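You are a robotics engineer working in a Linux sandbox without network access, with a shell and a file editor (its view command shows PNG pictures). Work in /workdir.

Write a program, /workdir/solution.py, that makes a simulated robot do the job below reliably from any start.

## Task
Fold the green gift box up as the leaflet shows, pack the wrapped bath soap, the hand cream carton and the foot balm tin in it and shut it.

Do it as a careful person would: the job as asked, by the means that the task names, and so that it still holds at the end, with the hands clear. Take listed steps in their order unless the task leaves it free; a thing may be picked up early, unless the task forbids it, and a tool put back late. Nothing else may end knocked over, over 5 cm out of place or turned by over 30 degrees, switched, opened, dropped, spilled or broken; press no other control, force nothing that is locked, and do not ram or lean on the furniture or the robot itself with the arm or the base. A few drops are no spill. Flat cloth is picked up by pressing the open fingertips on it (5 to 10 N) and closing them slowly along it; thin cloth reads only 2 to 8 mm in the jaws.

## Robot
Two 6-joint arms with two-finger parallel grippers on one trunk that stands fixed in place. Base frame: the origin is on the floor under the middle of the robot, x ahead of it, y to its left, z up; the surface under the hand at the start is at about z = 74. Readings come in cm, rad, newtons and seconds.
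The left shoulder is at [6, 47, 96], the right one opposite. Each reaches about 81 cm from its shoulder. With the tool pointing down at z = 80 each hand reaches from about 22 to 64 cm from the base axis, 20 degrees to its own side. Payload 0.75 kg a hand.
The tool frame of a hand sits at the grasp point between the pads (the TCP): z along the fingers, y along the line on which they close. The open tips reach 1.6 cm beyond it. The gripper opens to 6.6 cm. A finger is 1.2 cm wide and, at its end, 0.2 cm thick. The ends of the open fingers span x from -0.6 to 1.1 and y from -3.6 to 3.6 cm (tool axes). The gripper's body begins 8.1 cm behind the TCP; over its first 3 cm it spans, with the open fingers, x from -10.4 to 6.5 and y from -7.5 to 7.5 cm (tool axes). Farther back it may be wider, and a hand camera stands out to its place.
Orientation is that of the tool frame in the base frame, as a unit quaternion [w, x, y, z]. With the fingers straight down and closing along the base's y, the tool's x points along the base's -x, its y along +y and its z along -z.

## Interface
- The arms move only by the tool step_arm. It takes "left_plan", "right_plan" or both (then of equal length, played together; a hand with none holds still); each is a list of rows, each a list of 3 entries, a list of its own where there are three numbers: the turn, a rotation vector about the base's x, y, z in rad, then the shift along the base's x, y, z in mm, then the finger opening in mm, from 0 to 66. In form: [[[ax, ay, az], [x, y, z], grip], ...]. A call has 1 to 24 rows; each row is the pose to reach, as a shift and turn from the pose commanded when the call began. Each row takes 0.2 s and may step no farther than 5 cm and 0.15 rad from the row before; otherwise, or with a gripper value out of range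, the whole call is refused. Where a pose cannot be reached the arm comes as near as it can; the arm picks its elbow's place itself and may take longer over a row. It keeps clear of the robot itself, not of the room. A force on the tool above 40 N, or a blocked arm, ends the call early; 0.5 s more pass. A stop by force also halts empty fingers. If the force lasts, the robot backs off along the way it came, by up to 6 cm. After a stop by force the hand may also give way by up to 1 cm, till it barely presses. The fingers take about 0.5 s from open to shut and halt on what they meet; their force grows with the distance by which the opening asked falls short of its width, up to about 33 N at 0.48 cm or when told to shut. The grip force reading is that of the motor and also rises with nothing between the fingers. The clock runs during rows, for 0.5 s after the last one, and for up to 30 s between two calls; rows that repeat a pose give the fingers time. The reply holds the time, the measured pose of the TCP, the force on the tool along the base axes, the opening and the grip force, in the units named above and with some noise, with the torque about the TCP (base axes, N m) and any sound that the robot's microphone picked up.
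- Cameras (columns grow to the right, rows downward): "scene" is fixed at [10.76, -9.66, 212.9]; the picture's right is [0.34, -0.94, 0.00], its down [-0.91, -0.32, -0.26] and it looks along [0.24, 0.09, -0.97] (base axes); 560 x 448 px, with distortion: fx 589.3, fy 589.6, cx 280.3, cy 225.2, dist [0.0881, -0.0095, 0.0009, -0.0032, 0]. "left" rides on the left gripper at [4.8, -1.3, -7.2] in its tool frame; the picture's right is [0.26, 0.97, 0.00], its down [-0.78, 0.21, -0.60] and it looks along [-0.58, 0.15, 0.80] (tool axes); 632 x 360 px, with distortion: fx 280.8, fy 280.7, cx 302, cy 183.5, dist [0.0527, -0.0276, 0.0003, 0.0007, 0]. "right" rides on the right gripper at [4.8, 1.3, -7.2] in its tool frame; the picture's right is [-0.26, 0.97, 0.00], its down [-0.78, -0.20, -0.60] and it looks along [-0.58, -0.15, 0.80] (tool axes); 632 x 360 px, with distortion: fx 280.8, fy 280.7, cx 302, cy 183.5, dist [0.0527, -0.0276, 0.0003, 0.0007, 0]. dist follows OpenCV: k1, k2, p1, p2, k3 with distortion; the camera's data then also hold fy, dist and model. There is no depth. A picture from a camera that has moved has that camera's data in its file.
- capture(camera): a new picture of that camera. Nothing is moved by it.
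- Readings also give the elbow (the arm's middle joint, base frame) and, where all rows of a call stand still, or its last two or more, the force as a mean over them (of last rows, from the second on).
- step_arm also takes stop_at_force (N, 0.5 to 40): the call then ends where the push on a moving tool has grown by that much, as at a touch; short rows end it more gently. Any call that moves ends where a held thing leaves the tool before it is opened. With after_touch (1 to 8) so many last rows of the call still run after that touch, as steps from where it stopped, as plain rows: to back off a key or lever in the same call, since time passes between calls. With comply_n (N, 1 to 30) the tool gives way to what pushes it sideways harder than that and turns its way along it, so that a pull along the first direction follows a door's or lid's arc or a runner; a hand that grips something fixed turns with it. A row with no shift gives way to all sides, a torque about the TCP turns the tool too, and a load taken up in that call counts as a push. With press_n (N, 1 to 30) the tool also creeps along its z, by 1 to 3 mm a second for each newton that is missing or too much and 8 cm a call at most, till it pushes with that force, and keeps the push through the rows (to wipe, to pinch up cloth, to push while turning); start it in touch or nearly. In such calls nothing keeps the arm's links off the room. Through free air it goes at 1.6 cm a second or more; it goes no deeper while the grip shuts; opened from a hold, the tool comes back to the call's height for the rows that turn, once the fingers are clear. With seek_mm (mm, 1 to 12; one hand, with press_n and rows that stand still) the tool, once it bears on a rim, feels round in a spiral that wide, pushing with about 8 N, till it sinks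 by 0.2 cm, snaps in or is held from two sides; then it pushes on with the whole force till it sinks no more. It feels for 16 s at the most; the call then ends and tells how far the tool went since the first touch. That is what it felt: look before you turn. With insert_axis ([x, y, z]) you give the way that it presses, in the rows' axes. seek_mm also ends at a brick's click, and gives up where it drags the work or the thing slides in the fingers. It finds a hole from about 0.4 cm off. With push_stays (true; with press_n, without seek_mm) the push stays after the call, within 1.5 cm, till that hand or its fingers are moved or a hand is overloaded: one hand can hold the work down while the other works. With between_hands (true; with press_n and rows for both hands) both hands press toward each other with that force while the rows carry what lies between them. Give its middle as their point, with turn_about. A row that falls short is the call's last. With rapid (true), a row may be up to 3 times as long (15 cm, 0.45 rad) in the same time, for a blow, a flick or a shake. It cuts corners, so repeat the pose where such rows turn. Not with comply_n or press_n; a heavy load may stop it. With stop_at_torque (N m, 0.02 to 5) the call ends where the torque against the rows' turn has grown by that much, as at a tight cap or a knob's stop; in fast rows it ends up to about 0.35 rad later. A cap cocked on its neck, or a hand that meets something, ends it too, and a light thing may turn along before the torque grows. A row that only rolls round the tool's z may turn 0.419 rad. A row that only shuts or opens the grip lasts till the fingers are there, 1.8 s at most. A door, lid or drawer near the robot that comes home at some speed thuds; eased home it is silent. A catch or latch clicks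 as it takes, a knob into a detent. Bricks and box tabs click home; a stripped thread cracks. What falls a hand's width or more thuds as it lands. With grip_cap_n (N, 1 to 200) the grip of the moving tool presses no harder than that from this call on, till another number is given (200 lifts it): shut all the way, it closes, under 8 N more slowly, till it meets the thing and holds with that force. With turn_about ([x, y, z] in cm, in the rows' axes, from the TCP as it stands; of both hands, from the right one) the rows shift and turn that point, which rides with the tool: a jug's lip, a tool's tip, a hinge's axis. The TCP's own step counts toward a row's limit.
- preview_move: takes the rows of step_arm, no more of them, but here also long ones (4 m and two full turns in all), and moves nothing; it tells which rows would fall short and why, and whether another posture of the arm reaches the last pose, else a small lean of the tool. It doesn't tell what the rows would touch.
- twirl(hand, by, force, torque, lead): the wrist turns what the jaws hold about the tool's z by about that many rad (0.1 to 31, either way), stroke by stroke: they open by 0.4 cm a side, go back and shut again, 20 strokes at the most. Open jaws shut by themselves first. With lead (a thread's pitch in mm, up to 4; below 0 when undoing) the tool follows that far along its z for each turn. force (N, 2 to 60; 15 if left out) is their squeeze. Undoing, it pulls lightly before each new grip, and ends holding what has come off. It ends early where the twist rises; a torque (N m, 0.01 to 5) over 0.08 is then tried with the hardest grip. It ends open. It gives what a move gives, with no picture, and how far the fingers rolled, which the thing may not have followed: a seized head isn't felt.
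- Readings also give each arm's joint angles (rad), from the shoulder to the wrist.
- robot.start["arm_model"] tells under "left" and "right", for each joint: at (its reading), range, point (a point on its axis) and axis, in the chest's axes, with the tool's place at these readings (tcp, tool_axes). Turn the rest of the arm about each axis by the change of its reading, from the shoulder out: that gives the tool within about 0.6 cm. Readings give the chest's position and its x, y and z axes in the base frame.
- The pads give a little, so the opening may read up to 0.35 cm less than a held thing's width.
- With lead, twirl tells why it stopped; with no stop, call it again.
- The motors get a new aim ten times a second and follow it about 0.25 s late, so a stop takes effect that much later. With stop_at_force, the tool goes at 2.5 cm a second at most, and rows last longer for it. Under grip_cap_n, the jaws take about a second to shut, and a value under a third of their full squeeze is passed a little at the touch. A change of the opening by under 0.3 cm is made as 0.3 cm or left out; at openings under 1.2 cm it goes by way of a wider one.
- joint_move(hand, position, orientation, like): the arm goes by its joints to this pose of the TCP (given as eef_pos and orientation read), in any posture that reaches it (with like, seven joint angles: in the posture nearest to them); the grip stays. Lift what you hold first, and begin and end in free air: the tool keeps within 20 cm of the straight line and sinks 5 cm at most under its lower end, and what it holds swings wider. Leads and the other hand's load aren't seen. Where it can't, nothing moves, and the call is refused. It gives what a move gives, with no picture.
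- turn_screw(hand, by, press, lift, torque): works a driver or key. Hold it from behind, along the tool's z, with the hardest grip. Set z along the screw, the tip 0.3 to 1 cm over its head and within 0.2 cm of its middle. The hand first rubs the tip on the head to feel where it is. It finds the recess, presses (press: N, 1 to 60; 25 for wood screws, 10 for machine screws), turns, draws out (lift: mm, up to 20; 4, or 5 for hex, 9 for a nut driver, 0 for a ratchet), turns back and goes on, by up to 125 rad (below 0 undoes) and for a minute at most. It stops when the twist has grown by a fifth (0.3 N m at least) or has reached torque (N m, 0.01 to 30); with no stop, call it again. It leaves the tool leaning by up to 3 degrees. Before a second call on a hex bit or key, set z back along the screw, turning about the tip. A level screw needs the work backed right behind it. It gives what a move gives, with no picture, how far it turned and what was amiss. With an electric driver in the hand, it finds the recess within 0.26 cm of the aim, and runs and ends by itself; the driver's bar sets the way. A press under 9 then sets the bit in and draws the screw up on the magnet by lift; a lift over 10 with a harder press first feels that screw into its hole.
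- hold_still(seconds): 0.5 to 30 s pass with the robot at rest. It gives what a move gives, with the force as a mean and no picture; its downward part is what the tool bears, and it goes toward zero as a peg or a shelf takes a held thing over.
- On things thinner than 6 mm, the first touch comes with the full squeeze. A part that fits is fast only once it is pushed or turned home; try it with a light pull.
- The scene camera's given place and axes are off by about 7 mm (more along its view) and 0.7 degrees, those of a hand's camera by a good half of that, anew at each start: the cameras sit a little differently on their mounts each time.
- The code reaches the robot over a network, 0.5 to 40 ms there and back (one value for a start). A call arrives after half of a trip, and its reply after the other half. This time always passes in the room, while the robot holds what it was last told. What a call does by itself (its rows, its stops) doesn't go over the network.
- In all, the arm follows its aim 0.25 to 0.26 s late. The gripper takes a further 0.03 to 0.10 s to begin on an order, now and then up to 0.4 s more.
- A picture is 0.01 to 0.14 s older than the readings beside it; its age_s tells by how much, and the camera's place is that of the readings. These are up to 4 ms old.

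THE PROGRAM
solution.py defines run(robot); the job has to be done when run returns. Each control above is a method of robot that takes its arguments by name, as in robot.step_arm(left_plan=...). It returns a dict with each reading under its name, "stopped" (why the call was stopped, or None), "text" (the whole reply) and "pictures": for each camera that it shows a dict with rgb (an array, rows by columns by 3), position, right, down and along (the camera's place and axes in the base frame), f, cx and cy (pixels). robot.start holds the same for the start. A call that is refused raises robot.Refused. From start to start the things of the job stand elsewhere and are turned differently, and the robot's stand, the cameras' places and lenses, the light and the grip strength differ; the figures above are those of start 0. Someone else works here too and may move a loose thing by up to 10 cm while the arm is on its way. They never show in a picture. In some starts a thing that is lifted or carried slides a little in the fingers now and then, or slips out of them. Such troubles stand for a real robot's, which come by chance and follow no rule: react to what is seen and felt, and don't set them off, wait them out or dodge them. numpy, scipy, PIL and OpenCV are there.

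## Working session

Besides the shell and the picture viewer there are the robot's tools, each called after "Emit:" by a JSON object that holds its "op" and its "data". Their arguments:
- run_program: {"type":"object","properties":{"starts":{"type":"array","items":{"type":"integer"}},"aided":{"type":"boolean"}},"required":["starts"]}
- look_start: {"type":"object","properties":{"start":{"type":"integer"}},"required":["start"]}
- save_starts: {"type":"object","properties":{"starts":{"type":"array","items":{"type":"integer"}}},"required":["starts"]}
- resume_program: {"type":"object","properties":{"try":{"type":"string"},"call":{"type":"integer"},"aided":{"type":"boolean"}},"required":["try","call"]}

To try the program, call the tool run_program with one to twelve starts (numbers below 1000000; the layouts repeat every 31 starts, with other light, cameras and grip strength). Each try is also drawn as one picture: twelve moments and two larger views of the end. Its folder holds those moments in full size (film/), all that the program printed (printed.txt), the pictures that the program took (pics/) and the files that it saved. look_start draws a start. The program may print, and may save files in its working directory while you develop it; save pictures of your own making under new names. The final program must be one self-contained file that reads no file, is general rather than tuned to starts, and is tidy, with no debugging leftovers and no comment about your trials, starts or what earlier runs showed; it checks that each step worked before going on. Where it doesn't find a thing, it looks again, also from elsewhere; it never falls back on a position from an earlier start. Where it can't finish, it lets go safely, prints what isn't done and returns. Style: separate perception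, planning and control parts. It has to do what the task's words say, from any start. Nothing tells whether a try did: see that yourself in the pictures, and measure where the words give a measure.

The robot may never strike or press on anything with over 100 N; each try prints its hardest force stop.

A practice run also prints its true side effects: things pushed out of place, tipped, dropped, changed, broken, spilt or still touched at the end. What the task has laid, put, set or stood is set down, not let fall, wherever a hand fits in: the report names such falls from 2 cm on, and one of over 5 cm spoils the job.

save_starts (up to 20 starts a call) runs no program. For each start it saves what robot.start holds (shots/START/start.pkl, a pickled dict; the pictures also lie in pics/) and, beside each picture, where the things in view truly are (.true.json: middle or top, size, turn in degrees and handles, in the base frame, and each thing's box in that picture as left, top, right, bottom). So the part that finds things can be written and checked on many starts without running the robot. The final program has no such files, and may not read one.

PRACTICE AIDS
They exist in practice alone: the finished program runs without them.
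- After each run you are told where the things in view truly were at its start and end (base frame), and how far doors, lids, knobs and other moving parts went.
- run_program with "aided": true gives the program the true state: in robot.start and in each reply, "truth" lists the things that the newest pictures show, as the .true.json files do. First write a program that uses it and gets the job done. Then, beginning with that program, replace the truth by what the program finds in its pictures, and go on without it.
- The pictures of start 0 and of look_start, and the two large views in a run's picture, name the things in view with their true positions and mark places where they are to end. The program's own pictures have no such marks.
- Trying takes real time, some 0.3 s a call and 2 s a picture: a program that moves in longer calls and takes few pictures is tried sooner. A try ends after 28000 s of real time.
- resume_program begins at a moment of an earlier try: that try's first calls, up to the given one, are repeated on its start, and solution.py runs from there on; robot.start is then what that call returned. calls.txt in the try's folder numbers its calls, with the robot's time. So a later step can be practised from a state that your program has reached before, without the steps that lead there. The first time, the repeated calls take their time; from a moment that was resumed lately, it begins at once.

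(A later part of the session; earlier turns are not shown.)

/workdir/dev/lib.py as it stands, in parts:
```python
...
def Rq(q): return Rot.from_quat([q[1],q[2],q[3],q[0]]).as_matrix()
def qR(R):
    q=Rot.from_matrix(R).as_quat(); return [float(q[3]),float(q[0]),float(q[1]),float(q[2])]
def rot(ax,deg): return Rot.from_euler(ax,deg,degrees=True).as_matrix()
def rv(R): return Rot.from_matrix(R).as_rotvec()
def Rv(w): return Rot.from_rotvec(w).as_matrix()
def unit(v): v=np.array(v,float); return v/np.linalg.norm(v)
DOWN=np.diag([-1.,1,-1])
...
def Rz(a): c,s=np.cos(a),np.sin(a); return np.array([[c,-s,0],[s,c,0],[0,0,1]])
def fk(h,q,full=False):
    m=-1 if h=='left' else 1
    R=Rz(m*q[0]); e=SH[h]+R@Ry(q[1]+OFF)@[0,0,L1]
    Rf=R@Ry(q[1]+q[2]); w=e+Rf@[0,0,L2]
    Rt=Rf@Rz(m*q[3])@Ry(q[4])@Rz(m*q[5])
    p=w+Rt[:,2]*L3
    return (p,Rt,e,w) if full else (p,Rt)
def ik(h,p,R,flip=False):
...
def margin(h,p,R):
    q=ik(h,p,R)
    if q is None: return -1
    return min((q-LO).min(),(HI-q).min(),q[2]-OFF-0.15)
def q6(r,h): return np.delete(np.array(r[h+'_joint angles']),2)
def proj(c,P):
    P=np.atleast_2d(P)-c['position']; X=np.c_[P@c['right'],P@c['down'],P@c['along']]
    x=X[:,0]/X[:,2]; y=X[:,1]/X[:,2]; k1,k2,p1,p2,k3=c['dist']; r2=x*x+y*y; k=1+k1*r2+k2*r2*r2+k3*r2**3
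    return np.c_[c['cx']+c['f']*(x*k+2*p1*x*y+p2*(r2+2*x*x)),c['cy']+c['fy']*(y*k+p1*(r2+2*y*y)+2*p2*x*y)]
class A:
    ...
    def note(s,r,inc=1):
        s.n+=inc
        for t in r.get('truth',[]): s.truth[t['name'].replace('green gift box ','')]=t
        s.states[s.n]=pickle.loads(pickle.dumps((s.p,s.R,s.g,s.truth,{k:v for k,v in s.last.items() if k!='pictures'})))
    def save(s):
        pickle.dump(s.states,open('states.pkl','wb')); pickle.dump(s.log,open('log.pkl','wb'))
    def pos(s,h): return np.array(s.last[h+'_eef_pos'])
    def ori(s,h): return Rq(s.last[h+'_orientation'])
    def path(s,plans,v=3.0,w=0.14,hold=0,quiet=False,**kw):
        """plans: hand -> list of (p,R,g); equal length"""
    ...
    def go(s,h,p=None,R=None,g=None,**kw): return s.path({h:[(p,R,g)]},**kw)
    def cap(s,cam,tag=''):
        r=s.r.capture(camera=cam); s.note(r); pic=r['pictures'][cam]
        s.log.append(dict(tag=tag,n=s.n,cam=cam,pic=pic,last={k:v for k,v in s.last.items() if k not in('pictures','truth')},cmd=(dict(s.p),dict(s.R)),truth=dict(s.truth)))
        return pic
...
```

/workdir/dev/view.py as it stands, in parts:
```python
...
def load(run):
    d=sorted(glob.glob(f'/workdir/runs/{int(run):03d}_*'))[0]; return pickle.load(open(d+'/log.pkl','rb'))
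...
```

View /workdir/tmp/v.png

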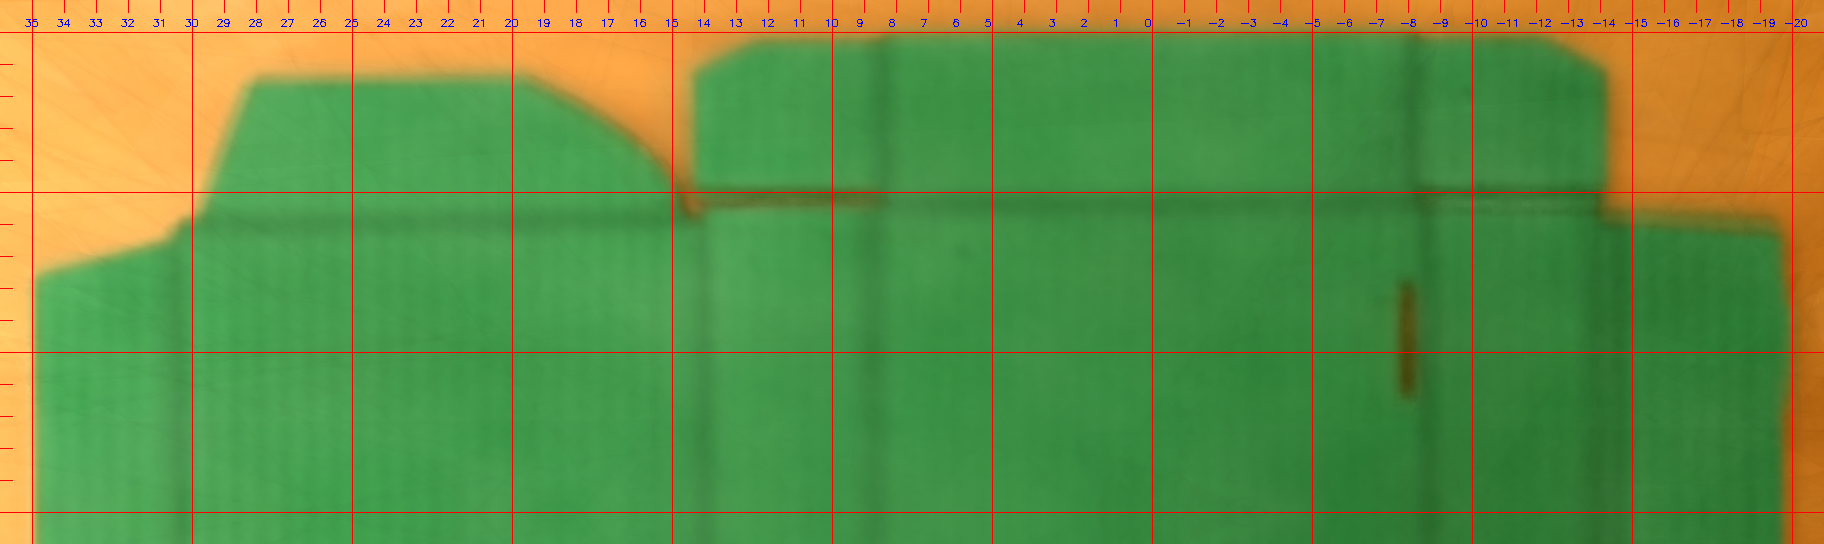

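```bash
cd /workdir; cat > dev/vis.py <<'E'
from lib import *
from scipy.optimize import least_squares
from scipy.ndimage import map_coordinates, gaussian_filter
MOUNT={'left':(np.array([4.83,-1.28,-7.2]),np.array([[0.2563,-0.7757,-0.5768],[0.9666,0.2057,0.1528],[0.0002,-0.5967,0.8025]]))}
MOUNT['right']=(MOUNT['left'][0]*[1,-1,1],MOUNT['left'][1]*np.outer([1,-1,1],[-1,1,1]))
def mkcam(pic,p,C):
    d={k:pic[k] for k in('f','fy','cx','cy','dist','rgb')}; d.update(position=p,right=C[:,0],down=C[:,1],along=C[:,2]); return d
def finger_pts(gap):
    A0=np.array([-0.14,-0.05,1.61]);A1=np.array([-1.38,0.29,-1.9]);B0=np.array([0.81,0.23,1.61]);B1=np.array([1.44,1.45,-1.4]);T=np.array([0.81,-0.04,1.61])
    cen=(A0+A1+B0+B1)/4; P=[];D=[];O=[]; o=np.array([0,gap/2,0])
    for sg in(1,-1):
        S=np.array([1,sg,1])
        for a,b,ts in [(A0,A1,np.linspace(0.06,0.95,10)),(B0,B1,np.linspace(0.06,0.8,10)),(A0,T,np.linspace(0.25,0.75,4))]:
            for t in ts: P.append((a+(b-a)*t+o)*S); D.append((b-a)*S); O.append((cen+o)*S)
    return np.array(P),np.array(D),np.array(O)
def calib_mount(h,pics,gap=6.6):
    t0,C0=MOUNT[h]; x=np.zeros(6); P,D,O=finger_pts(gap); SIG=np.r_[[0.35]*3,[0.004]*3]
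    G=[gaussian_filter(p['rgb'].astype(float).max(2),0.8) for p in pics]
    cam=lambda x:mkcam(pics[0],t0+x[:3],Rv(x[3:])@C0)
    for rng in [28,20,10,5,3,3]:
        c=cam(x); u=proj(c,P); t=proj(c,P+0.01*D)-u; n=np.c_[t[:,1],-t[:,0]]; n/=np.linalg.norm(n,axis=1)[:,None]; n*=np.sign(((u-proj(c,O))*n).sum(1))[:,None]
        k=np.arange(-rng,rng+0.01,0.5); Q=u[:,None]+k[None,:,None]*n[:,None]; M=[]
        for g in G:
            v=map_coordinates(g,[Q[...,1],Q[...,0]],order=1,mode='nearest'); gr=v[:,2:]-v[:,:-2]; j=(gr/(v[:,1:-1]+20)).argmax(1)
            ww=np.clip(gr,0,None)**2*(np.abs(np.arange(gr.shape[1])[None]-j[:,None]-0.5)<4)
            M.append((u+((ww*k[1:-1]).sum(1)/(ww.sum(1)+1e-9))[:,None]*n,gr[np.arange(len(j)),j]>5))
        r=least_squares(lambda x:np.concatenate([((proj(cam(x),P)-q)*n).sum(1)*w/0.5 for q,w in M]+[x/SIG]),x,loss='soft_l1',f_scale=2,x_scale=SIG); x=r.x
    return t0+x[:3],Rv(x[3:])@C0,np.median(np.abs(r.fun))*0.5
half=[(0,-19.65),(3.4,-19.65),None,(3.9,-19.9),(6.8,-19.9),None,(7.3,-19.65),(8.75,-19.65),(9.15,-14.6),None,(10,-14.2),(13.75,-14.2),(14.75,-12.4),(14.75,-8.6),None,(14.95,-8.3),(14.95,8.3),None,(14.75,8.6),(14.75,12.4),(13.75,14.2),(11.5,14.2),None,(12,16.6),(13,18.3),(13.55,19.5),(13.55,28.1),(9.4,29.6),None,(8.6,30.6),(7.35,34.87),(0,34.87)]
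def _outline():
    P=[];N=[]
    for a,b in zip(half,half[1:]):
        if not(a and b): continue
        a=np.array(a);b=np.array(b);L=np.linalg.norm(b-a); d=(b-a)/L
        for t in np.arange(0.35,L-0.3,0.5):
            for s in(1,-1): P.append(np.r_[(a+d*t)*[s,1],0.13]); N.append([d[1]*s,-d[0],0])
    return np.array(P),np.array(N)
OP,ON=_outline()
def green(rgb):
    f=cv2.GaussianBlur(rgb.astype(np.float32),(0,0),0.7); return (f[...,1]-f[...,0])/(f[...,1]+f[...,0]+10)
def fit_tool(pic,p,R,mount,c,a,sig=(0.6,0.06),sel=None):
    """true tool pose from the flat outline"""
    G=green(pic['rgb']); P,N=(OP,ON) if sel is None else (OP[sel(OP)],ON[sel(OP)])
    P0=P@Rz(a).T+[c[0],c[1],74]; Nw=N@Rz(a).T; h,w=G.shape; S=np.r_[[sig[0]]*3,[sig[1]]*3]
    def cam(x): Rt=Rv(x[3:])@R; return mkcam(pic,p+x[:3]+Rt@mount[0],Rt@mount[1])
    x=np.zeros(6)
    for rng in [30,20,10,5,3,3]:
        cc=cam(x); Pw=P0+np.outer(np.sign(((P0-cc['position'])*Nw).sum(1)),[0,0,0.13])
        u=proj(cc,Pw); t=proj(cc,Pw+0.01*np.cross([0,0,1],Nw))-u; n=np.c_[t[:,1],-t[:,0]]; n/=np.linalg.norm(n,axis=1)[:,None]; n*=np.sign(((proj(cc,Pw+0.01*Nw)-u)*n).sum(1))[:,None]
        d=Pw-cc['position']; ok=(u[:,0]>3)&(u[:,0]<w-4)&(u[:,1]>3)&(u[:,1]<h-4)&(d@cc['along']/np.linalg.norm(d,axis=1)>0.55)
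        k=np.arange(-rng-3,rng+3.01,0.5); Q=u[:,None]+k[None,:,None]*n[:,None]
        g=map_coordinates(G,[Q[...,1],Q[...,0]],order=1,mode='nearest')
        sc=np.minimum(g[:,:-12],-g[:,12:]); gr=g[:,5:-7]-g[:,7:-5]; j=(gr*(sc>0.07)).argmax(1); I=np.arange(len(u)); ok&=sc[I,j]>0.07
        ww=np.clip(gr,0,None)**2*(np.abs(np.arange(gr.shape[1])[None]-j[:,None])<4)
        q=u+((ww*k[6:-6]).sum(1)/(ww.sum(1)+1e-9))[:,None]*n
        if ok.sum()<10: return None
        fs=max(rng/5,0.7)
        def res(x):
            e=((proj(cam(x),Pw[ok])-q[ok])*n[ok]).sum(1)/fs; return np.r_[np.sign(e)*np.sqrt(np.log1p(e*e))*0.5,x/S]
        r=least_squares(res,x,x_scale=S); x=r.x
    sd=np.sqrt(np.diag(np.linalg.inv(r.jac.T@r.jac)))
    return dict(x=x,sd=sd,n=ok.sum(),e=np.median(np.abs(((proj(cam(x),Pw[ok])-q[ok])*n[ok]).sum(1))),cam=cam(x),pts=Pw[ok])
def truth_box(T):
    """least-squares pose of the flat blank from all part places"""
    ref={'green gift box':(0,0),'left side':(-12.31,0),'right side':(12.31,0),'front wall':(0,-11.31),'back wall':(0,11.31),'lid':(0,22.13),'inner wall':(0,-17.25),'wall top':(0,-14.3),'left front ear':(-12.3,-11.26),'right front ear':(12.3,-11.26),'left back ear':(-12.3,11.26),'right back ear':(12.3,11.26)}
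    K=[k for k in ref if k in T]; A=np.array([ref[k] for k in K]); B=np.array([T[k]['centre'][:2] for k in K])
    z=((B-B.mean(0))@[1,1j]*np.conj((A-A.mean(0))@[1,1j])).sum(); a=np.angle(z)
    return np.r_[B.mean(0)-Rz(a)[:2,:2]@A.mean(0),74.],a
E
cat > solution.py <<'E'
import sys; sys.path.insert(0,'/workdir/dev')
from lib import *
from vis import *
def run(robot):
    a=A(robot); c,ang=truth_box(a.truth); rng=np.random.default_rng(1)
    for h,o,park in [('left','right',(25,-45,102)),('right','left',(25,45,102))]:
        a.go(o,park,DOWN,quiet=True); n=0
        while n<22:
            yaw=rng.uniform(-110,110)+(-50 if h=='left' else 50); R=rot('y',rng.uniform(-35,35))@rot('x',rng.uniform(-35,35))@rot('z',yaw)@DOWN
            p=np.array([rng.uniform(28,55),rng.uniform(-18,25),rng.uniform(86,102)])
            if margin(h,p,R)<0.15: continue
            d=R@unit([-0.38,0,0.92]); t=p+R@[4.8,0,-7.2]; hit=t+d*(74-t[2])/d[2]
            if d[2]>-0.6 or np.linalg.norm(hit-c)>14: continue
            if min(margin(h,a.p[h]+(p-a.p[h])*t,Rv(rv(R@a.R[h].T)*t)@a.R[h]) for t in np.linspace(0,1,12))<0.05: continue
            qs=np.array([ik(h,a.p[h]+(p-a.p[h])*t,Rv(rv(R@a.R[h].T)*t)@a.R[h]) for t in np.linspace(0,1,20)])
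            if np.abs(np.diff(qs,axis=0)).max()>0.4: continue
            a.go(h,p,R,hold=2,quiet=True); a.cap(h); n+=1
        a.go(h,(35,20 if h=='left' else -20,100),rot('z',-30 if h=='left' else 30)@DOWN,quiet=True)
    a.cap('scene'); a.save()
E
```

```text
(no output)
```

Emit:
{"op": "run_program", "data": {"starts": [0,11], "aided": true}}

```text
start 0: the program ran to its end; ended at 134 s after 93 calls; force stops 0; side effects: none; picture: runs/007_start0/film.png
truly, at the start (base frame, cm): green gift box middle [40.7, 4.2, 74.1], turned 21.0 degrees; wrapped bath soap middle [64.0, -24.0, 75.1], turned 92.0 degrees; green gift box inside top [40.6, 4.4, 74.3], turned 21.0 degrees; hand cream carton middle [50.7, -21.6, 75.1], turned 21.0 degrees; foot balm tin middle [45.2, -30.0, 75.1], turned -66.0 degrees; green gift box left side middle [29.2, -0.2, 74.1], turned to 0.0 degrees (shut 90.0, open 0.0); green gift box left back ear middle [25.2, 10.3, 74.1], turned to 0.0 degrees (shut 90.0, open 0.0); green gift box inner wall middle [46.9, -11.9, 74.1], turned to -0.0 degrees (shut 90.0, open 0.0); green gift box wall top middle [45.8, -9.1, 74.1], turned to -0.0 degrees (shut 90.0, open 0.0); green gift box left front ear middle [33.3, -10.7, 74.1], turned to -0.0 degrees (shut 90.0, open 0.0); green gift box back wall middle [36.6, 14.8, 74.1], turned to -0.0 degrees (shut 90.0, open 0.0); green gift box front wall middle [44.8, -6.3, 74.1], turned to -0.0 degrees (shut 90.0, open 0.0); green gift box left lid wing middle [22.1, 21.1, 74.1], turned to 0.0 degrees (shut 90.0, open 0.0); green gift box lid middle [32.7, 24.9, 74.1], turned to -0.0 degrees (shut 90.0, open 0.0); green gift box right side middle [52.2, 8.7, 74.1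], turned to 0.0 degrees (shut 90.0, open 0.0); green gift box right front ear middle [56.2, -1.8, 74.1], turned to -0.0 degrees (shut 90.0, open 0.0)
truly, at the end (base frame, cm): green gift box middle [40.7, 4.2, 74.1], turned 21.0 degrees; wrapped bath soap middle [64.0, -24.0, 75.1], turned 92.0 degrees; green gift box inside top [40.6, 4.4, 74.3], turned 21.0 degrees; hand cream carton middle [50.7, -21.6, 75.1], turned 21.0 degrees; foot balm tin middle [45.2, -30.0, 75.1], turned -66.0 degrees; green gift box left front ear middle [33.3, -10.7, 74.1], turned to -0.0 degrees (shut 90.0, open 0.0); green gift box inner wall middle [46.9, -11.9, 74.1], turned to -0.0 degrees (shut 90.0, open 0.0); green gift box wall top middle [45.8, -9.1, 74.1], turned to -0.0 degrees (shut 90.0, open 0.0); green gift box front wall middle [44.8, -6.3, 74.1], turned to -0.0 degrees (shut 90.0, open 0.0); green gift box lid flap middle [29.0, 34.5, 74.1], turned to 0.0 degrees (shut 90.0, open 0.0); green gift box left side middle [29.2, -0.2, 74.1], turned to 0.0 degrees (shut 90.0, open 0.0); green gift box lid middle [32.7, 24.9, 74.1], turned to -0.0 degrees (shut 90.0, open 0.0); green gift box left lid wing middle [22.1, 21.1, 74.1], turned to 0.0 degrees (shut 90.0, open 0.0); green gift box right front ear middle [56.2, -1.8, 74.1], turned to -0.0 degrees (shut 90.0, open 0.0); green gift box right lid wing middle [43.1, 29.2, 74.1], turned to 0.0 degrees (shut 90.0, open 0.0); green gift box left back ear middle [25.2, 10.3, 74.1], turned to 0.0 degrees (shut 90.0, open 0.0)
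truly, parts that move: green gift box left side turns from 90 (shut) to 0 (open) degrees: 0 at the start, 0 to 0 on the way, 0 at the end; green gift box left back ear turns from 90 (shut) to 0 (open) degrees: 0 at the start, 0 to 0 on the way, 0 at the end; green gift box inner wall turns from 90 (shut) to 0 (open) degrees: -0 at the start, -0 to -0 on the way, -0 at the end; green gift box wall top turns from 90 (shut) to 0 (open) degrees: -0 at the start, -0 to -0 on the way, -0 at the end; green gift box left front ear turns from 90 (shut) to 0 (open) degrees: -0 at the start, -0 to -0 on the way, -0 at the end; green gift box back wall turns from 90 (shut) to 0 (open) degrees: -0 at the start, -0 to -0 on the way, -0 at the end; green gift box front wall turns from 90 (shut) to 0 (open) degrees: -0 at the start, -0 to -0 on the way, -0 at the end; green gift box left lid wing turns from 90 (shut) to 0 (open) degrees: 0 at the start, 0 to 0 on the way, 0 at the end

start 11: the program ran to its end; ended at 126 s after 93 calls; force stops 0; side effects: none; picture: runs/007_start11/film.png
truly, at the start (base frame, cm): green gift box middle [44.0, 5.3, 74.1], turned -17.0 degrees; wrapped bath soap middle [31.0, -33.9, 75.1], turned -1.0 degrees; green gift box inside top [44.0, 5.5, 74.3], turned -17.0 degrees; hand cream carton middle [45.4, -21.4, 75.1], turned -162.0 degrees; foot balm tin middle [42.1, -38.8, 75.1], turned -55.0 degrees; green gift box left side middle [32.2, 8.9, 74.1], turned to 0.0 degrees (shut 90.0, open 0.0); green gift box left front ear middle [28.9, -1.8, 74.1], turned to -0.0 degrees (shut 90.0, open 0.0); green gift box front wall middle [40.6, -5.5, 74.1], turned to -0.0 degrees (shut 90.0, open 0.0); green gift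 box wall top middle [39.8, -8.4, 74.1], turned to -0.0 degrees (shut 90.0, open 0.0); green gift box left back ear middle [35.5, 19.7, 74.1], turned to 0.0 degrees (shut 90.0, open 0.0); green gift box inner wall middle [38.9, -11.2, 74.1], turned to -0.0 degrees (shut 90.0, open 0.0); green gift box back wall middle [47.3, 16.1, 74.1], turned to -0.0 degrees (shut 90.0, open 0.0); green gift box right side middle [55.7, 1.7, 74.1], turned to 0.0 degrees (shut 90.0, open 0.0); green gift box right front ear middle [52.4, -9.0, 74.1], turned to -0.0 degrees (shut 90.0, open 0.0); green gift box right back ear middle [59.0, 12.5, 74.1], turned to 0.0 degrees (shut 90.0, open 0.0); green gift box left lid wing middle [39.8, 30.1, 74.1], turned to 0.0 degrees (shut 90.0, open 0.0)
truly, at the end (base frame, cm): green gift box middle [44.0, 5.3, 74.1], turned -17.0 degrees; wrapped bath soap middle [31.0, -33.9, 75.1], turned -1.0 degrees; green gift box inside top [44.0, 5.5, 74.3], turned -17.0 degrees; hand cream carton middle [45.4, -21.4, 75.1], turned -162.0 degrees; foot balm tin middle [42.1, -38.8, 75.1], turned -55.0 degrees; green gift box inner wall middle [38.9, -11.2, 74.1], turned to -0.0 degrees (shut 90.0, open 0.0); green gift box wall top middle [39.8, -8.4, 74.1], turned to -0.0 degrees (shut 90.0, open 0.0); green gift box front wall middle [40.6, -5.5, 74.1], turned to -0.0 degrees (shut 90.0, open 0.0); green gift box left front ear middle [28.9, -1.8, 74.1], turned to -0.0 degrees (shut 90.0, open 0.0); green gift box right front ear middle [52.4, -9.0, 74.1], turned to -0.0 degrees (shut 90.0, open 0.0); green gift box left lid wing middle [39.8, 30.1, 74.1], turned to 0.0 degrees (shut 90.0, open 0.0); green gift box left side middle [32.2, 8.9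, 74.1], turned to 0.0 degrees (shut 90.0, open 0.0); green gift box right side middle [55.7, 1.7, 74.1], turned to 0.0 degrees (shut 90.0, open 0.0); green gift box left back ear middle [35.5, 19.7, 74.1], turned to 0.0 degrees (shut 90.0, open 0.0); green gift box lid flap middle [53.5, 36.4, 74.1], turned to 0.0 degrees (shut 90.0, open 0.0); green gift box lid middle [50.4, 26.5, 74.1], turned to 0.0 degrees (shut 90.0, open 0.0)
truly, parts that move: green gift box left side turns from 90 (shut) to 0 (open) degrees: 0 at the start, 0 to 0 on the way, 0 at the end; green gift box left front ear turns from 90 (shut) to 0 (open) degrees: -0 at the start, -0 to -0 on the way, -0 at the end; green gift box front wall turns from 90 (shut) to 0 (open) degrees: -0 at the start, -0 to -0 on the way, -0 at the end; green gift box wall top turns from 90 (shut) to 0 (open) degrees: -0 at the start, -0 to -0 on the way, -0 at the end; green gift box left back ear turns from 90 (shut) to 0 (open) degrees: 0 at the start, 0 to 0 on the way, 0 at the end; green gift box inner wall turns from 90 (shut) to 0 (open) degrees: -0 at the start, -0 to -0 on the way, -0 at the end; green gift box back wall turns from 90 (shut) to 0 (open) degrees: -0 at the start, -0 to -0 on the way, -0 at the end; green gift box right side turns from 90 (shut) to 0 (open) degrees: 0 at the start, 0 to 0 on the way, 0 at the end
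```

```bash
cd /workdir; cat > tmp/a.py <<'E'
import sys; sys.path.insert(0,'/workdir/dev')
from lib import *; from view import *; from vis import *
out={}
for st in (0,11):
    L=pickle.load(open(f'runs/007_start{st}/log.pkl','rb')); c,a=truth_box(L[-1]['truth'])
    for h in H:
        E=[e for e in L if e['cam']==h]; m=calib_mount(h,[e['pic'] for e in E[:6]]); print(st,h,m[0]-MOUNT[h][0],m[2]); D=[]
        for e in E:
            p=np.array(e['last'][h+'_eef_pos']); R=Rq(e['last'][h+'_orientation'])
            pic=e['pic']; Rc=np.c_[pic['right'],pic['down'],pic['along']]@MOUNT[h][1].T; pc=pic['position']-Rc@MOUNT[h][0]
            r=fit_tool(e['pic'],p,R,m,c,a)
            if r is None: continue
            q=q6(e['last'],h); D.append((q,p,R,r['x'],r['sd'],r['e'],r['n'],ik(h,e['cmd'][0][h],e['cmd'][1][h])))
            if st==0: print(r['n'],round(r['e'],2),r['x'][:3],np.degrees(r['x'][3:]).round(1),'sd',r['sd'][:3].max().round(2),np.degrees(r['sd'][3:].max()).round(1),'tool',np.degrees(R.T@r['x'][3:]).round(1),q[3:],(pc-p).round(2))
        out[st,h]=D
pickle.dump(out,open('tmp/err.pkl','wb'))
E
python3 tmp/a.py
```

```text
0 left [-0.46 -0.12  1.11] 0.06260906121331192
101 0.25 [ 0.18 -0.08 -0.01] [0.8 0.6 2.4] sd 0.31 0.5 tool [ 0.4 -0.  -2.6] [ 0.22  1.72 -1.7 ] [-0.07  0.01 -0.07]
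125 0.11 [-0.06  0.06  0.1 ] [-0.4 -0.3  2.3] sd 0.19 0.3 tool [ 0.2  0.3 -2.4] [-0.31  1.18 -1.31] [-0.12 -0.01 -0.07]
68 0.21 [-0.62  0.4   0.25] [-0.6 -1.6  1.9] sd 0.43 0.9 tool [-1.   0.4 -2.4] [-0.56  1.3  -0.5 ] [-0.12 -0.01 -0.07]
41 0.07 [-0.   -0.14 -0.12] [1.1 0.7 2.2] sd 0.4 0.8 tool [-0.3 -0.8 -2.4] [0.52 0.83 1.41] [-0.09  0.01 -0.11]
87 0.2 [0.1  0.02 0.04] [-0.3  0.1  2.1] sd 0.32 0.6 tool [ 0.2  0.2 -2.1] [-0.23  1.4  -1.04] [-0.07 -0.01 -0.07]
80 0.17 [ 0.01  0.16 -0.02] [0.2 0.3 2.4] sd 0.29 0.5 tool [ 0.   0.2 -2.4] [ 0.11  1.34 -1.33] [-0.08  0.02 -0.06]
54 0.15 [-0.12 -0.02 -0.1 ] [-0.3 -1.9  2. ] sd 0.43 1.1 tool [-0.4 -0.2 -2.7] [-0.36  1.75 -0.06] [-0.09 -0.05 -0.06]
78 0.13 [-0.07 -0.07 -0.23] [-0.3  1.   2.2] sd 0.37 0.7 tool [-0.1 -0.1 -2.4] [ 0.34  0.82 -1.87] [-0.09  0.04 -0.06]
138 0.18 [ 0.16 -0.    0.  ] [1.3 0.8 1.8] sd 0.25 0.3 tool [ 0.1  0.1 -2.4] [ 0.52  2.02 -1.15] [-0.04  0.01 -0.09]
180 0.13 [-0.18  0.06 -0.09] [0.1 0.2 2.4] sd 0.16 0.2 tool [-0.  -0.5 -2.4] [0.01 1.26 1.78] [-0.07 -0.02 -0.08]
122 0.23 [-0.01 -0.46  0.03] [ 0.4 -0.9  2.7] sd 0.16 0.3 tool [-0.4  0.8 -2.8] [-0.29  1.5  -0.32] [-0.09 -0.01 -0.08]
102 0.25 [ 0.01 -0.12  0.07] [ 0.4 -0.1  2.5] sd 0.28 0.5 tool [ 0.4  0.4 -2.5] [-0.08  1.48 -1.36] [-0.1  -0.02 -0.07]
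107 0.1 [-0.03  0.04  0.09] [0.9 0.4 2.5] sd 0.15 0.3 tool [-0.3  0.2 -2.7] [ 0.32  1.39 -0.66] [-0.08  0.01 -0.06]
109 0.24 [-0.25 -0.06  0.16] [0.3 0.5 2.5] sd 0.32 0.5 tool [-0.2 -0.5 -2.5] [0.31 1.07 0.78] [-0.08  0.03 -0.06]
136 0.24 [-0.13 -0.02  0.07] [1.3 0.1 2.5] sd 0.1 0.2 tool [-0.3 -0.2 -2.8] [ 0.34  1.6  -0.68] [-0.06  0.   -0.1 ]
96 0.11 [-0.   -0.22  0.08] [ 0.4 -0.9  2.6] sd 0.46 0.6 tool [-0.4  0.1 -2.7] [-0.21  1.9   0.94] [-0.1  -0.02 -0.08]
78 0.21 [-0.37  0.08  0.23] [-0.7 -0.8  1.8] sd 0.53 0.8 tool [-0.4  0.1 -2.1] [-0.51  1.5  -0.29] [-0.13 -0.03 -0.05]
115 0.09 [0.09 0.03 0.06] [ 0.7 -0.   2.3] sd 0.3 0.5 tool [ 0.2  0.2 -2.4] [ 0.09  1.94 -1.09] [-0.07  0.01 -0.07]
99 0.27 [-0.11  0.02 -0.02] [0.3 0.1 2.7] sd 0.35 0.6 tool [-0.1  0.3 -2.7] [ 0.12  1.43 -1.52] [-0.08  0.03 -0.06]
102 0.24 [-0.16 -0.22  0.09] [ 0.2 -1.2  2.3] sd 0.17 0.3 tool [-0.4  0.7 -2.5] [-0.35  1.48 -0.43] [-0.13 -0.02 -0.1 ]
140 0.12 [-0.09  0.06  0.08] [-0.1  0.8  2.3] sd 0.3 0.3 tool [-0.1  0.1 -2.4] [ 0.28  0.97 -1.07] [-0.09  0.02 -0.07]
85 0.12 [ 0.1  -0.01 -0.15] [0.  0.1 2.6] sd 0.21 0.3 tool [-0.5 -0.5 -2.5] [-0.13  0.87  1.44] [-0.11  0.01 -0.07]
0 right [-0.3   0.14 -0.3 ] 0.06723893242501593
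81 0.32 [0.29 0.28 0.01] [-2.4 -3.2  2. ] sd 0.28 0.7 tool [ 1.6 -4.1 -0.5] [-0.02  1.89  1.27] [-0.01  0.02  0.11]
66 0.13 [-0.15  0.09  0.37] [-1.4 -4.3  4.9] sd 0.46 0.8 tool [ 2.4 -5.3 -3.3] [-0.62  1.39  0.84] [-0.07  0.02  0.09]
113 0.12 [-0.06  0.2  -0.7 ] [-3.9 -1.9  3.7] sd 0.17 0.3 tool [-3.8  1.6 -3.9] [ 0.53  1.08 -2.44] [0.01 0.02 0.07]
54 0.41 [ 0.29 -0.4  -0.83] [-2.1 -3.2  3.3] sd 0.47 1.5 tool [ 2.2 -3.5 -3. ] [0.13 1.58 0.88] [0.01 0.01 0.08]
107 0.27 [-0.33  0.14 -0.45] [-2.4 -4.4  3.6] sd 0.27 0.4 tool [ 3.6  0.1 -5.1] [ 0.04  0.89 -0.05] [ 0.02 -0.01  0.08]
94 0.12 [ 0.19  0.08 -0.2 ] [-2.5 -3.6  4.4] sd 0.17 0.3 tool [ 3.2  0.5 -5.2] [-0.01  0.99 -0.04] [ 0.02 -0.01  0.06]
96 0.07 [0.14 0.23 0.39] [-2.  -3.8  3.9] sd 0.22 0.4 tool [ 2.   1.6 -5.2] [-0.45  0.93 -0.85] [-0.01 -0.01  0.05]
133 0.09 [ 0.12  0.09 -0.18] [-3.8 -2.9  3.3] sd 0.24 0.4 tool [-0.1  2.8 -5.1] [ 0.13  0.87 -1.43] [-0.01 -0.01  0.09]
109 0.22 [-0.8   0.13 -0.65] [-4.  -3.   1.8] sd 0.28 0.4 tool [ 4.5  2.7 -1.1] [ 0.68  1.72 -0.52] [ 0.03 -0.01  0.07]
100 0.13 [ 0.12  0.24 -0.63] [-3.5 -2.9  3.5] sd 0.34 0.6 tool [ 3.8  1.4 -4.1] [0.48 1.09 0.02] [ 0.01 -0.01  0.07]
115 0.21 [-0.03  0.06 -0.27] [-2.5 -4.4  3.3] sd 0.34 0.5 tool [ 2.8 -2.6 -4.7] [-0.13  1.08  0.63] [-0.03 -0.01  0.09]
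119 0.13 [-0.06 -0.13 -0.85] [-3.3 -2.6  3.4] sd 0.3 0.4 tool [ 2.9  4.  -2. ] [ 0.61  1.52 -0.69] [ 0.04 -0.    0.08]
135 0.12 [-0.13  0.17 -0.22] [-2.4 -4.2  4.2] sd 0.16 0.3 tool [ 2.4  0.1 -6. ] [-0.16  0.68 -0.13] [-0.   -0.03  0.09]
102 0.11 [0.34 0.09 0.14] [-2.4 -3.7  3.1] sd 0.2 0.4 tool [ 2.6  3.6 -3.2] [-0.15  1.44 -0.93] [-0.03  0.02  0.08]
124 0.12 [-0.03  0.11 -1.08] [-3.8 -1.9  3.3] sd 0.21 0.4 tool [ 4.2  2.1 -2.6] [ 0.7   1.34 -0.19] [ 0.03 -0.02  0.09]
131 0.15 [ 0.14  0.1  -0.11] [-3.4 -3.1  3.6] sd 0.25 0.6 tool [ 4.4  0.5 -3.9] [ 0.01  1.23 -0.07] [-0.03  0.03  0.07]
87 0.21 [-0.47 -0.01 -0.32] [-3.4 -4.   2.8] sd 0.45 0.7 tool [ 4.5 -1.4 -3.6] [0.19 1.29 0.27] [ 0.02 -0.    0.1 ]
99 0.16 [-0.08  0.03 -0.11] [-2.  -4.8  3.2] sd 0.36 0.5 tool [ 4.4 -2.6 -3.4] [-0.32  1.35  0.36] [ 0.   -0.03  0.08]
87 0.06 [0.02 0.47 0.5 ] [-1.9 -3.9  4.5] sd 0.19 0.3 tool [ 3.5  1.3 -5.1] [-0.59  1.02 -0.53] [-0.03  0.01  0.07]
128 0.13 [ 0.2   0.06 -0.35] [-3.1 -3.2  2.3] sd 0.2 0.4 tool [ 1.8  4.5 -1.6] [ 0.22  1.73 -1.06] [ 0.01 -0.01  0.1 ]
119 0.16 [0.21 0.24 0.03] [-2.6 -3.7  4. ] sd 0.17 0.2 tool [ 3.3 -0.3 -5.1] [-0.26  0.98  0.04] [-0.   -0.02  0.08]
60 0.34 [-0.43 -0.52 -0.9 ] [-1.1 -3.9  3. ] sd 0.31 1.1 tool [ 0.4 -3.7 -3.5] [0.35 1.63 1.07] [-0.   -0.    0.08]
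11 left [0.04 0.16 0.17] 0.05121743070801822
11 right [ 0.4   0.36 -0.7 ] 0.09450408672546912
```

```bash
cd /workdir; cat > tmp/a.py <<'E'
import sys; sys.path.insert(0,'/workdir/dev')
from lib import *; from view import *; from vis import *
out=pickle.load(open('tmp/err.pkl','rb'))
def model(h,q,z,kind,qc):
    p0,R0=fk(h,q); dq=z[:6].copy()
    if 'g' in kind: dq+=z[12:18]*grav(h,q)
    if 'f' in kind: dq+=z[18:24]*np.tanh((qc-q)/0.003)
    p,R=fk(h,q+dq)
    if 'b' in kind: p=p+z[6:9]
    if 't' in kind: p=p+R@z[9:12]
    return np.r_[p-p0,rv(R@R0.T)]
def grav(h,q):
    def U(q):
        p,R,e,w=fk(h,q,True); return 0.8*(e[2]+96)/2+0.8*(e[2]+w[2])/2+0.75*(p+R@[-1,0,-12])[2]
    return np.array([(U(q+np.eye(6)[i]*1e-4)-U(q))/1e-4 for i in range(6)])*-0.098
for (st,h),D in out.items():
    for kind in ['','b','t','bt','bg','bgt','bgtf']:
        def res(z): return np.concatenate([(model(h,d[0],z,kind,d[7])-d[3])/d[4] for d in D]+[z/np.r_[[0.1]*6,[3]*6,[0.03]*6,[0.01]*6]*0.3])
        r=least_squares(res,np.zeros(24),loss='soft_l1',f_scale=0.5)
        e=np.array([model(h,d[0],r.x,kind,d[7])-d[3] for d in D])
        print(st,h,kind.ljust(4),round(r.cost,1),'mad',np.median(np.abs(e[:,:3]),0),np.degrees(np.median(np.abs(e[:,3:]),0)),'dq',np.degrees(r.x[:6]).round(1),r.x[6:9],r.x[9:12],np.degrees(r.x[12:18]).round(1) if 'g' in kind else '',np.degrees(r.x[18:]).round(1) if 'f' in kind else '')
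E
python3 tmp/a.py
```

```text
0 left      25.5 mad [0.09 0.05 0.06] [0.18 0.19 0.13] dq [ 0.1  0.  -0.1 -0.2  0.2  2.7] [0. 0. 0.] [0. 0. 0.]  
0 left b    23.3 mad [0.09 0.1  0.04] [0.1  0.17 0.12] dq [-0.3  0.2 -0.  -0.3 -0.   2.3] [-0.27 -0.23  0.22] [0. 0. 0.]  
0 left t    24.1 mad [0.08 0.1  0.04] [0.19 0.22 0.13] dq [ 0.2  0.2 -0.  -0.2 -0.   2.7] [-0. -0.  0.] [ 0.04 -0.02 -0.23]  
0 left bt   22.1 mad [0.09 0.08 0.07] [0.1  0.19 0.12] dq [-0.3  0.2  0.1 -0.3 -0.   2.2] [-0.33 -0.35 -0.06] [ 0.04  0.04 -0.28]  
0 left bg   21.8 mad [0.11 0.08 0.06] [0.1  0.18 0.12] dq [-0.3  0.3  0.1 -0.3  0.1  2.3] [-0.32 -0.18  0.19] [-0.  0.  0.] [-0.  -0.  -0.1 -0.7  0.8  2.3] 
0 left bgt  19.9 mad [0.09 0.06 0.08] [0.11 0.16 0.12] dq [-0.2 -0.1  0.8 -0.3  0.1  2.4] [-0.26 -0.33 -0.33] [ 0.08  0.01 -0.43] [-0.   0.  -0.2 -1.1  0.6  2.5] 
0 left bgtf 17.7 mad [0.07 0.07 0.04] [0.14 0.15 0.09] dq [-0.2 -0.3  0.3 -0.3  0.1  2.3] [-0.23 -0.38 -0.39] [ 0.07 -0.05 -0.43] [-0.   0.  -0.  -1.1  0.2  3.3] [-0.1 -0.  -0.2 -0.   0.  -0.1]
0 right      45.8 mad [0.27 0.21 0.18] [0.12 0.4  0.17] dq [ 1.5  0.3 -0.  -4.6 -0.1 -1. ] [0. 0. 0.] [0. 0. 0.]  
0 right b    39.1 mad [0.22 0.13 0.16] [0.09 0.31 0.12] dq [ 1.7 -0.   0.8 -4.5 -0.4 -0.8] [0.42 0.13 0.16] [0. 0. 0.]  
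0 right t    45.1 mad [0.23 0.17 0.18] [0.11 0.34 0.15] dq [ 1.5  0.3  0.2 -4.6 -0.3 -1. ] [-0. -0.  0.] [-0.1  -0.1  -0.07]  
0 right bt   38.3 mad [0.15 0.12 0.14] [0.09 0.31 0.12] dq [ 1.7  0.   0.7 -4.5 -0.5 -0.8] [0.44 0.22 0.17] [ 0.15  0.05 -0.05]  
0 right bg   38.4 mad [0.22 0.14 0.16] [0.09 0.33 0.12] dq [ 1.8 -0.4 -1.3 -4.5 -0.4 -0.7] [0.46 0.08 0.18] [ 0. -0.  0.] [ 0.   0.1  0.6 -0.3  0.1 -0.1] 
0 right bgt  37.7 mad [0.18 0.11 0.15] [0.1  0.34 0.12] dq [ 1.8 -0.3 -1.  -4.6 -0.4 -0.7] [0.48 0.17 0.17] [ 0.14  0.04 -0.06] [-0.   0.1  0.5 -0.3  0.1 -0.1] 
0 right bgtf 36.5 mad [0.16 0.13 0.13] [0.14 0.34 0.16] dq [ 1.7 -0.4 -1.4 -4.5 -0.3 -0.7] [0.5  0.22 0.06] [ 0.13  0.07 -0.08] [-0.   0.   0.6 -0.3  0.1 -0.3] [ 0.  -0.  -0.2 -0.  -0.1 -0.1]
11 left      32.4 mad [0.1  0.12 0.04] [0.16 0.19 0.15] dq [ 0.5 -0.5  0.6 -0.7 -0.9 -0.4] [0. 0. 0.] [0. 0. 0.]  
11 left b    29.5 mad [0.11 0.13 0.04] [0.15 0.15 0.12] dq [ 0.5 -0.2 -0.1 -0.8 -0.6 -0.4] [-0.18  0.17 -0.02] [0. 0. 0.]  
11 left t    31.2 mad [0.07 0.12 0.05] [0.16 0.2  0.16] dq [ 0.5 -0.4  0.5 -0.7 -0.9 -0.4] [-0. -0.  0.] [ 0.08 -0.04 -0.06]  
11 left bt   28.5 mad [0.08 0.11 0.04] [0.15 0.15 0.11] dq [ 0.5 -0.3 -0.1 -0.8 -0.6 -0.5] [-0.15  0.09 -0.29] [ 0.03 -0.02 -0.22]  
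11 left bg   29.0 mad [0.09 0.14 0.04] [0.12 0.19 0.14] dq [ 0.5  0.   0.6 -0.7 -0.8 -0.5] [-0.2   0.13  0.09] [ 0. -0.  0.] [-0.  -0.  -0.2  0.3  0.1 -2.4] 
11 left bgt  28.3 mad [0.07 0.13 0.04] [0.15 0.16 0.13] dq [ 0.4 -0.2  0.7 -0.7 -0.7 -0.5] [-0.15  0.09 -0.2 ] [ 0.03 -0.03 -0.2 ] [-0.  -0.  -0.2  0.  -0.  -1.7] 
11 left bgtf 27.5 mad [0.07 0.11 0.02] [0.16 0.18 0.1 ] dq [ 0.5 -0.4  0.2 -0.8 -0.4 -0.4] [-0.1   0.1  -0.38] [ 0.06 -0.01 -0.21] [ 0.   0.  -0.1  0.1 -0.  -2. ] [ 0.   0.   0.  -0.1  0.  -0.1]
11 right      39.4 mad [0.09 0.07 0.07] [0.13 0.18 0.11] dq [ 0.7 -0.1 -0.2 -1.8  0.1 -0.1] [0. 0. 0.] [0. 0. 0.]  
11 right b    37.7 mad [0.1  0.08 0.07] [0.13 0.19 0.09] dq [ 0.7  0.2 -0.2 -1.7 -0.1 -0.2] [-0.01 -0.01  0.21] [0. 0. 0.]  
11 right t    35.6 mad [0.09 0.06 0.06] [0.13 0.19 0.11] dq [ 0.7  0.3 -0.5 -1.7  0.1 -0.1] [ 0. -0. -0.] [ 0.09 -0.   -0.17]  
11 right bt   32.2 mad [0.09 0.05 0.05] [0.12 0.19 0.09] dq [ 0.6  0.  -0.1 -1.7 -0.  -0.2] [ 0.09  0.23 -0.08] [ 0.17  0.03 -0.26]  
11 right bg   37.0 mad [0.11 0.07 0.06] [0.13 0.19 0.08] dq [ 0.7  0.3 -1.4 -1.7  0.2 -0.2] [-0.04 -0.05  0.11] [ 0.  0. -0.] [ 0.  -0.   0.3  0.2  0.   4.4] 
11 right bgt  31.4 mad [0.09 0.06 0.06] [0.11 0.2  0.09] dq [ 0.6 -0.3  0.1 -1.8  0.2 -0.2] [ 0.11  0.26 -0.35] [ 0.17  0.04 -0.36] [-0.   0.  -0.1 -0.2 -0.1  4. ] 
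11 right bgtf 30.4 mad [0.09 0.05 0.05] [0.07 0.23 0.05] dq [ 0.7 -0.1 -0.  -1.8  0.1 -0.2] [ 0.1   0.24 -0.3 ] [ 0.16  0.05 -0.39] [-0.  -0.  -0.  -0.3 -0.3  4.6] [-0.   0.  -0.  -0.   0.   0.1]
```

```bash
cd /workdir; cat > tmp/a.py <<'E'
import sys; sys.path.insert(0,'/workdir/dev')
from lib import *
for run in ['007_start0','007_start11']:
  S=pickle.load(open(f'runs/{run}/states.pkl','rb'))
  for h in H:
    prev=None;k=0
    for n in sorted(S):
        p,R,g,T,last=S[n]; qc=ik(h,p[h],R[h]); q=q6(last,h)
        if prev is not None and np.abs(qc-prev[0]).max()>0.01:
            q2=ik(h,prev[1]*0.03+p[h]*0.97,Rv(rv(prev[2]@R[h].T)*0.03)@R[h]); k+=1
            if k<(13 if run=='007_start0' else 6): print(h[0],n,np.degrees(qc-q).round(2),''.join('+' if x>0 else '-' for x in qc-q2))
        prev=(qc,p[h],R[h])
S=pickle.load(open(f'runs/006_start14/states.pkl','rb'))
for n in [28,29,31,33,35,37,39,41,43,45,47,48,49,50]:
    p,R,g,T,last=S[n]; h='left'; print(n,p[h],np.degrees(ik(h,p[h],R[h])-q6(last,h)).round(2),last.get('left_mean force'),last['left_moment'])
E
python3 tmp/a.py
```

```text
l 2 [ 0.05 -2.74  4.67 -0.41 -4.81 -0.8 ] -+-++-
l 4 [ 0.67 -1.67  2.5  -1.97 -3.2   2.55] +-+--+
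l 6 [ 0.79  0.61 -0.63 -1.9  -0.71  1.99] ++--++
l 8 [-0.12 -0.29 -0.38  1.36  0.22 -1.24] +-++-+
l 10 [ 0.63 -2.87  3.54 -1.82 -3.83  0.86] --+---
l 12 [ 0.33 -1.07  1.91 -0.87 -3.62 -0.09] -+-++-
l 14 [ 0.57  0.72 -0.78 -1.26 -0.51  0.98] ++--++
l 16 [ 0.2  -0.32  1.29  0.87 -3.77 -1.24] -+-++-
l 18 [ 0.42 -1.11  1.33 -1.21 -2.32 -0.69] -+-+++
l 20 [-0.33  0.35 -0.65  1.15 -0.4  -0.66] ++--++
l 22 [ 0.45 -1.16  1.2  -1.68 -1.47  0.89] --+---
l 24 [ 0.22 -0.94  1.83 -0.92 -3.35  0.47] -+-++-
r 1 [-0.18 -0.26  1.38 -0.17 -0.52  0.11] --+++-
r 48 [-0.18  0.24 -0.9   0.96 -0.03  0.23] ++-+++
r 50 [ 0.06 -1.01 -0.52 -0.09  0.42  0.31] +-+---
r 52 [ 0.25 -0.94  1.43  0.38 -3.15 -1.07] -+-++-
r 54 [-0.04  0.67 -1.67  0.58  0.75  0.12] -+-+++
r 56 [ 0.45 -1.08 -0.12 -0.74  0.18  0.7 ] +-++--
r 58 [ 0.5   0.58 -1.51 -0.9   0.36  1.05] ++--++
r 60 [ 0.78 -1.7   1.31 -2.8  -0.99  2.35] +-+---
r 62 [ 0.58 -1.97  1.2  -1.65 -2.31  1.76] ---++-
r 64 [ 0.18  0.34 -1.44 -0.55  0.31  0.36] -+-+++
r 66 [ 0.2  -1.42  0.23 -0.42  0.07  0.19] +-+--+
r 68 [ 0.14  0.16 -1.14  0.01  0.41  0.32] ++--++
l 2 [-0.12 -3.54  6.73 -0.47 -6.01 -1.2 ] -+-++-
l 4 [ 0.61 -1.85  2.9  -2.14 -3.61  2.43] +-+--+
l 6 [ 0.79  0.49 -0.05 -2.02 -0.83  2.45] ++--++
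l 8 [ 0.41 -3.44  3.43 -1.59 -3.65  1.26] ---++-
l 10 [ 0.22 -1.53  2.94 -0.75 -3.9   0.02] -+-++-
r 1 [-0.41 -0.83  0.75 -0.11 -0.06 -0.29] --+++-
r 48 [ 0.17  0.08 -1.43 -0.09  0.71 -0.1 ] ++--+-
r 50 [-0.15 -1.12  1.31  0.49 -2.06 -1.3 ] -+-++-
r 52 [ 0.39 -1.14 -0.75 -0.63  0.29  0.7 ] ++--++
r 54 [ 0.61  0.18 -1.57 -0.96  0.76  0.71] ++--++
28 [34.  6. 85.] [-0.14  1.59 -2.06  0.17  1.08 -0.14] None [0.0, -0.06, 0.01]
29 [34.  6. 78.] [-0.14  1.18 -1.14 -0.11  0.79 -0.02] [0.15, -0.14, 1.28] [0.06, 0.01, 0.03]
31 [34.  6. 77.] [-0.14  1.25 -1.27 -0.11  1.02 -0.02] [0.1, -0.63, 1.49] [0.08, 0.01, 0.05]
33 [34.   6.  76.5] [-0.14  1.3  -1.24 -0.11  0.89 -0.02] [0.05, -0.69, 1.75] [0.03, 0.03, 0.06]
35 [34.  6. 76.] [-0.14  1.42 -1.35 -0.11  0.83 -0.02] [-0.2, -0.81, 1.66] [0.04, 0.04, 0.04]
37 [34.   6.  75.5] [-0.14  1.48 -1.36 -0.11  0.83 -0.02] [0.18, -0.48, 1.43] [0.06, 0.04, 0.05]
39 [34.  6. 75.] [-0.14  1.5  -1.44 -0.11  0.89 -0.02] [-0.05, -0.64, 1.53] [0.11, 0.03, 0.01]
41 [34.   6.  74.5] [-0.14  1.98 -1.48 -0.11  0.51 -0.02] [-0.97, 1.2, 7.47] [0.1, 0.06, 0.02]
43 [34.  6. 74.] [-0.02  2.59 -1.54 -0.11  0.19 -0.02] [-2.84, 4.26, 15.81] [0.14, 0.08, 0.03]
45 [34.   6.  73.5] [-0.02  3.2  -1.61 -0.11 -0.18 -0.02] [-5.32, 8.09, 21.51] [0.17, 0.1, 0.05]
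47 [34.   6.  74.5] [-0.02  1.98 -1.48 -0.17  0.85 -0.02] [-1.69, 2.15, 12.18] [0.01, 0.03, 0.02]
48 [34.   6.  75.5] [-0.14  0.91 -1.42 -0.17  1.23 -0.02] [1.61, -2.22, 1.61] [-0.11, -0.04, 0.02]
49 [34.   6.  76.5] [-0.14 -0.07 -1.42 -0.17  1.01 -0.02] [2.99, -3.82, -2.52] [-0.05, -0.03, 0.07]
50 [34.  6. 78.] [-0.14  0.04 -1.54 -0.17  0.91 -0.02] [2.23, -3.26, -2.52] [-0.07, -0.01, 0.02]
```

```bash
cd /workdir; cat >> dev/lib.py <<'E'
def _jm(s,h,p,R):
    q=ik(h,p,R); s.last=s.r.joint_move(hand=h,position=[float(x) for x in p],orientation=qR(R),like=[float(x) for x in np.insert(q,2,0)])
    s.p[h]=np.array(p,float); s.R[h]=R; s.note(s.last)
    print(f"#{s.n} jm {h[0]} d{s.pos(h)-s.p[h]} r{np.degrees(rv(s.ori(h)@s.R[h].T)).round(1)}")
A.jm=_jm
E
cat > solution.py <<'E'
import sys; sys.path.insert(0,'/workdir/dev')
from lib import *
from vis import *
def run(robot):
    a=A(robot); h='left'
    def show(t): print(t,a.last['t'],np.degrees(ik(h,a.p[h],a.R[h])-q6(a.last,h)).round(2),a.pos(h)-a.p[h],a.last.get('left_mean force'))
    a.go(h,hold=3,quiet=True); show('start')
    for P in [(35,12,86),(38,4,86)]:
        a.jm(h,P,rot('z',-45)@DOWN); show('jm')
        a.go(h,hold=3,quiet=True); show('hold')
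        a.go(h,hold=15,quiet=True); show('hold')
        q0=ik(h,a.p[h],a.R[h])
        for j in range(6):
            for s in (1,0,-1,0):
                q=q0.copy(); q[j]+=s*0.05; a.go(h,*fk(h,q),v=1,hold=2,quiet=True)
                if s==0: show(f'j{j} {"-" if k>0 else "+"}')
                k=s
    a.save()
E
```

```text
(no output)
```

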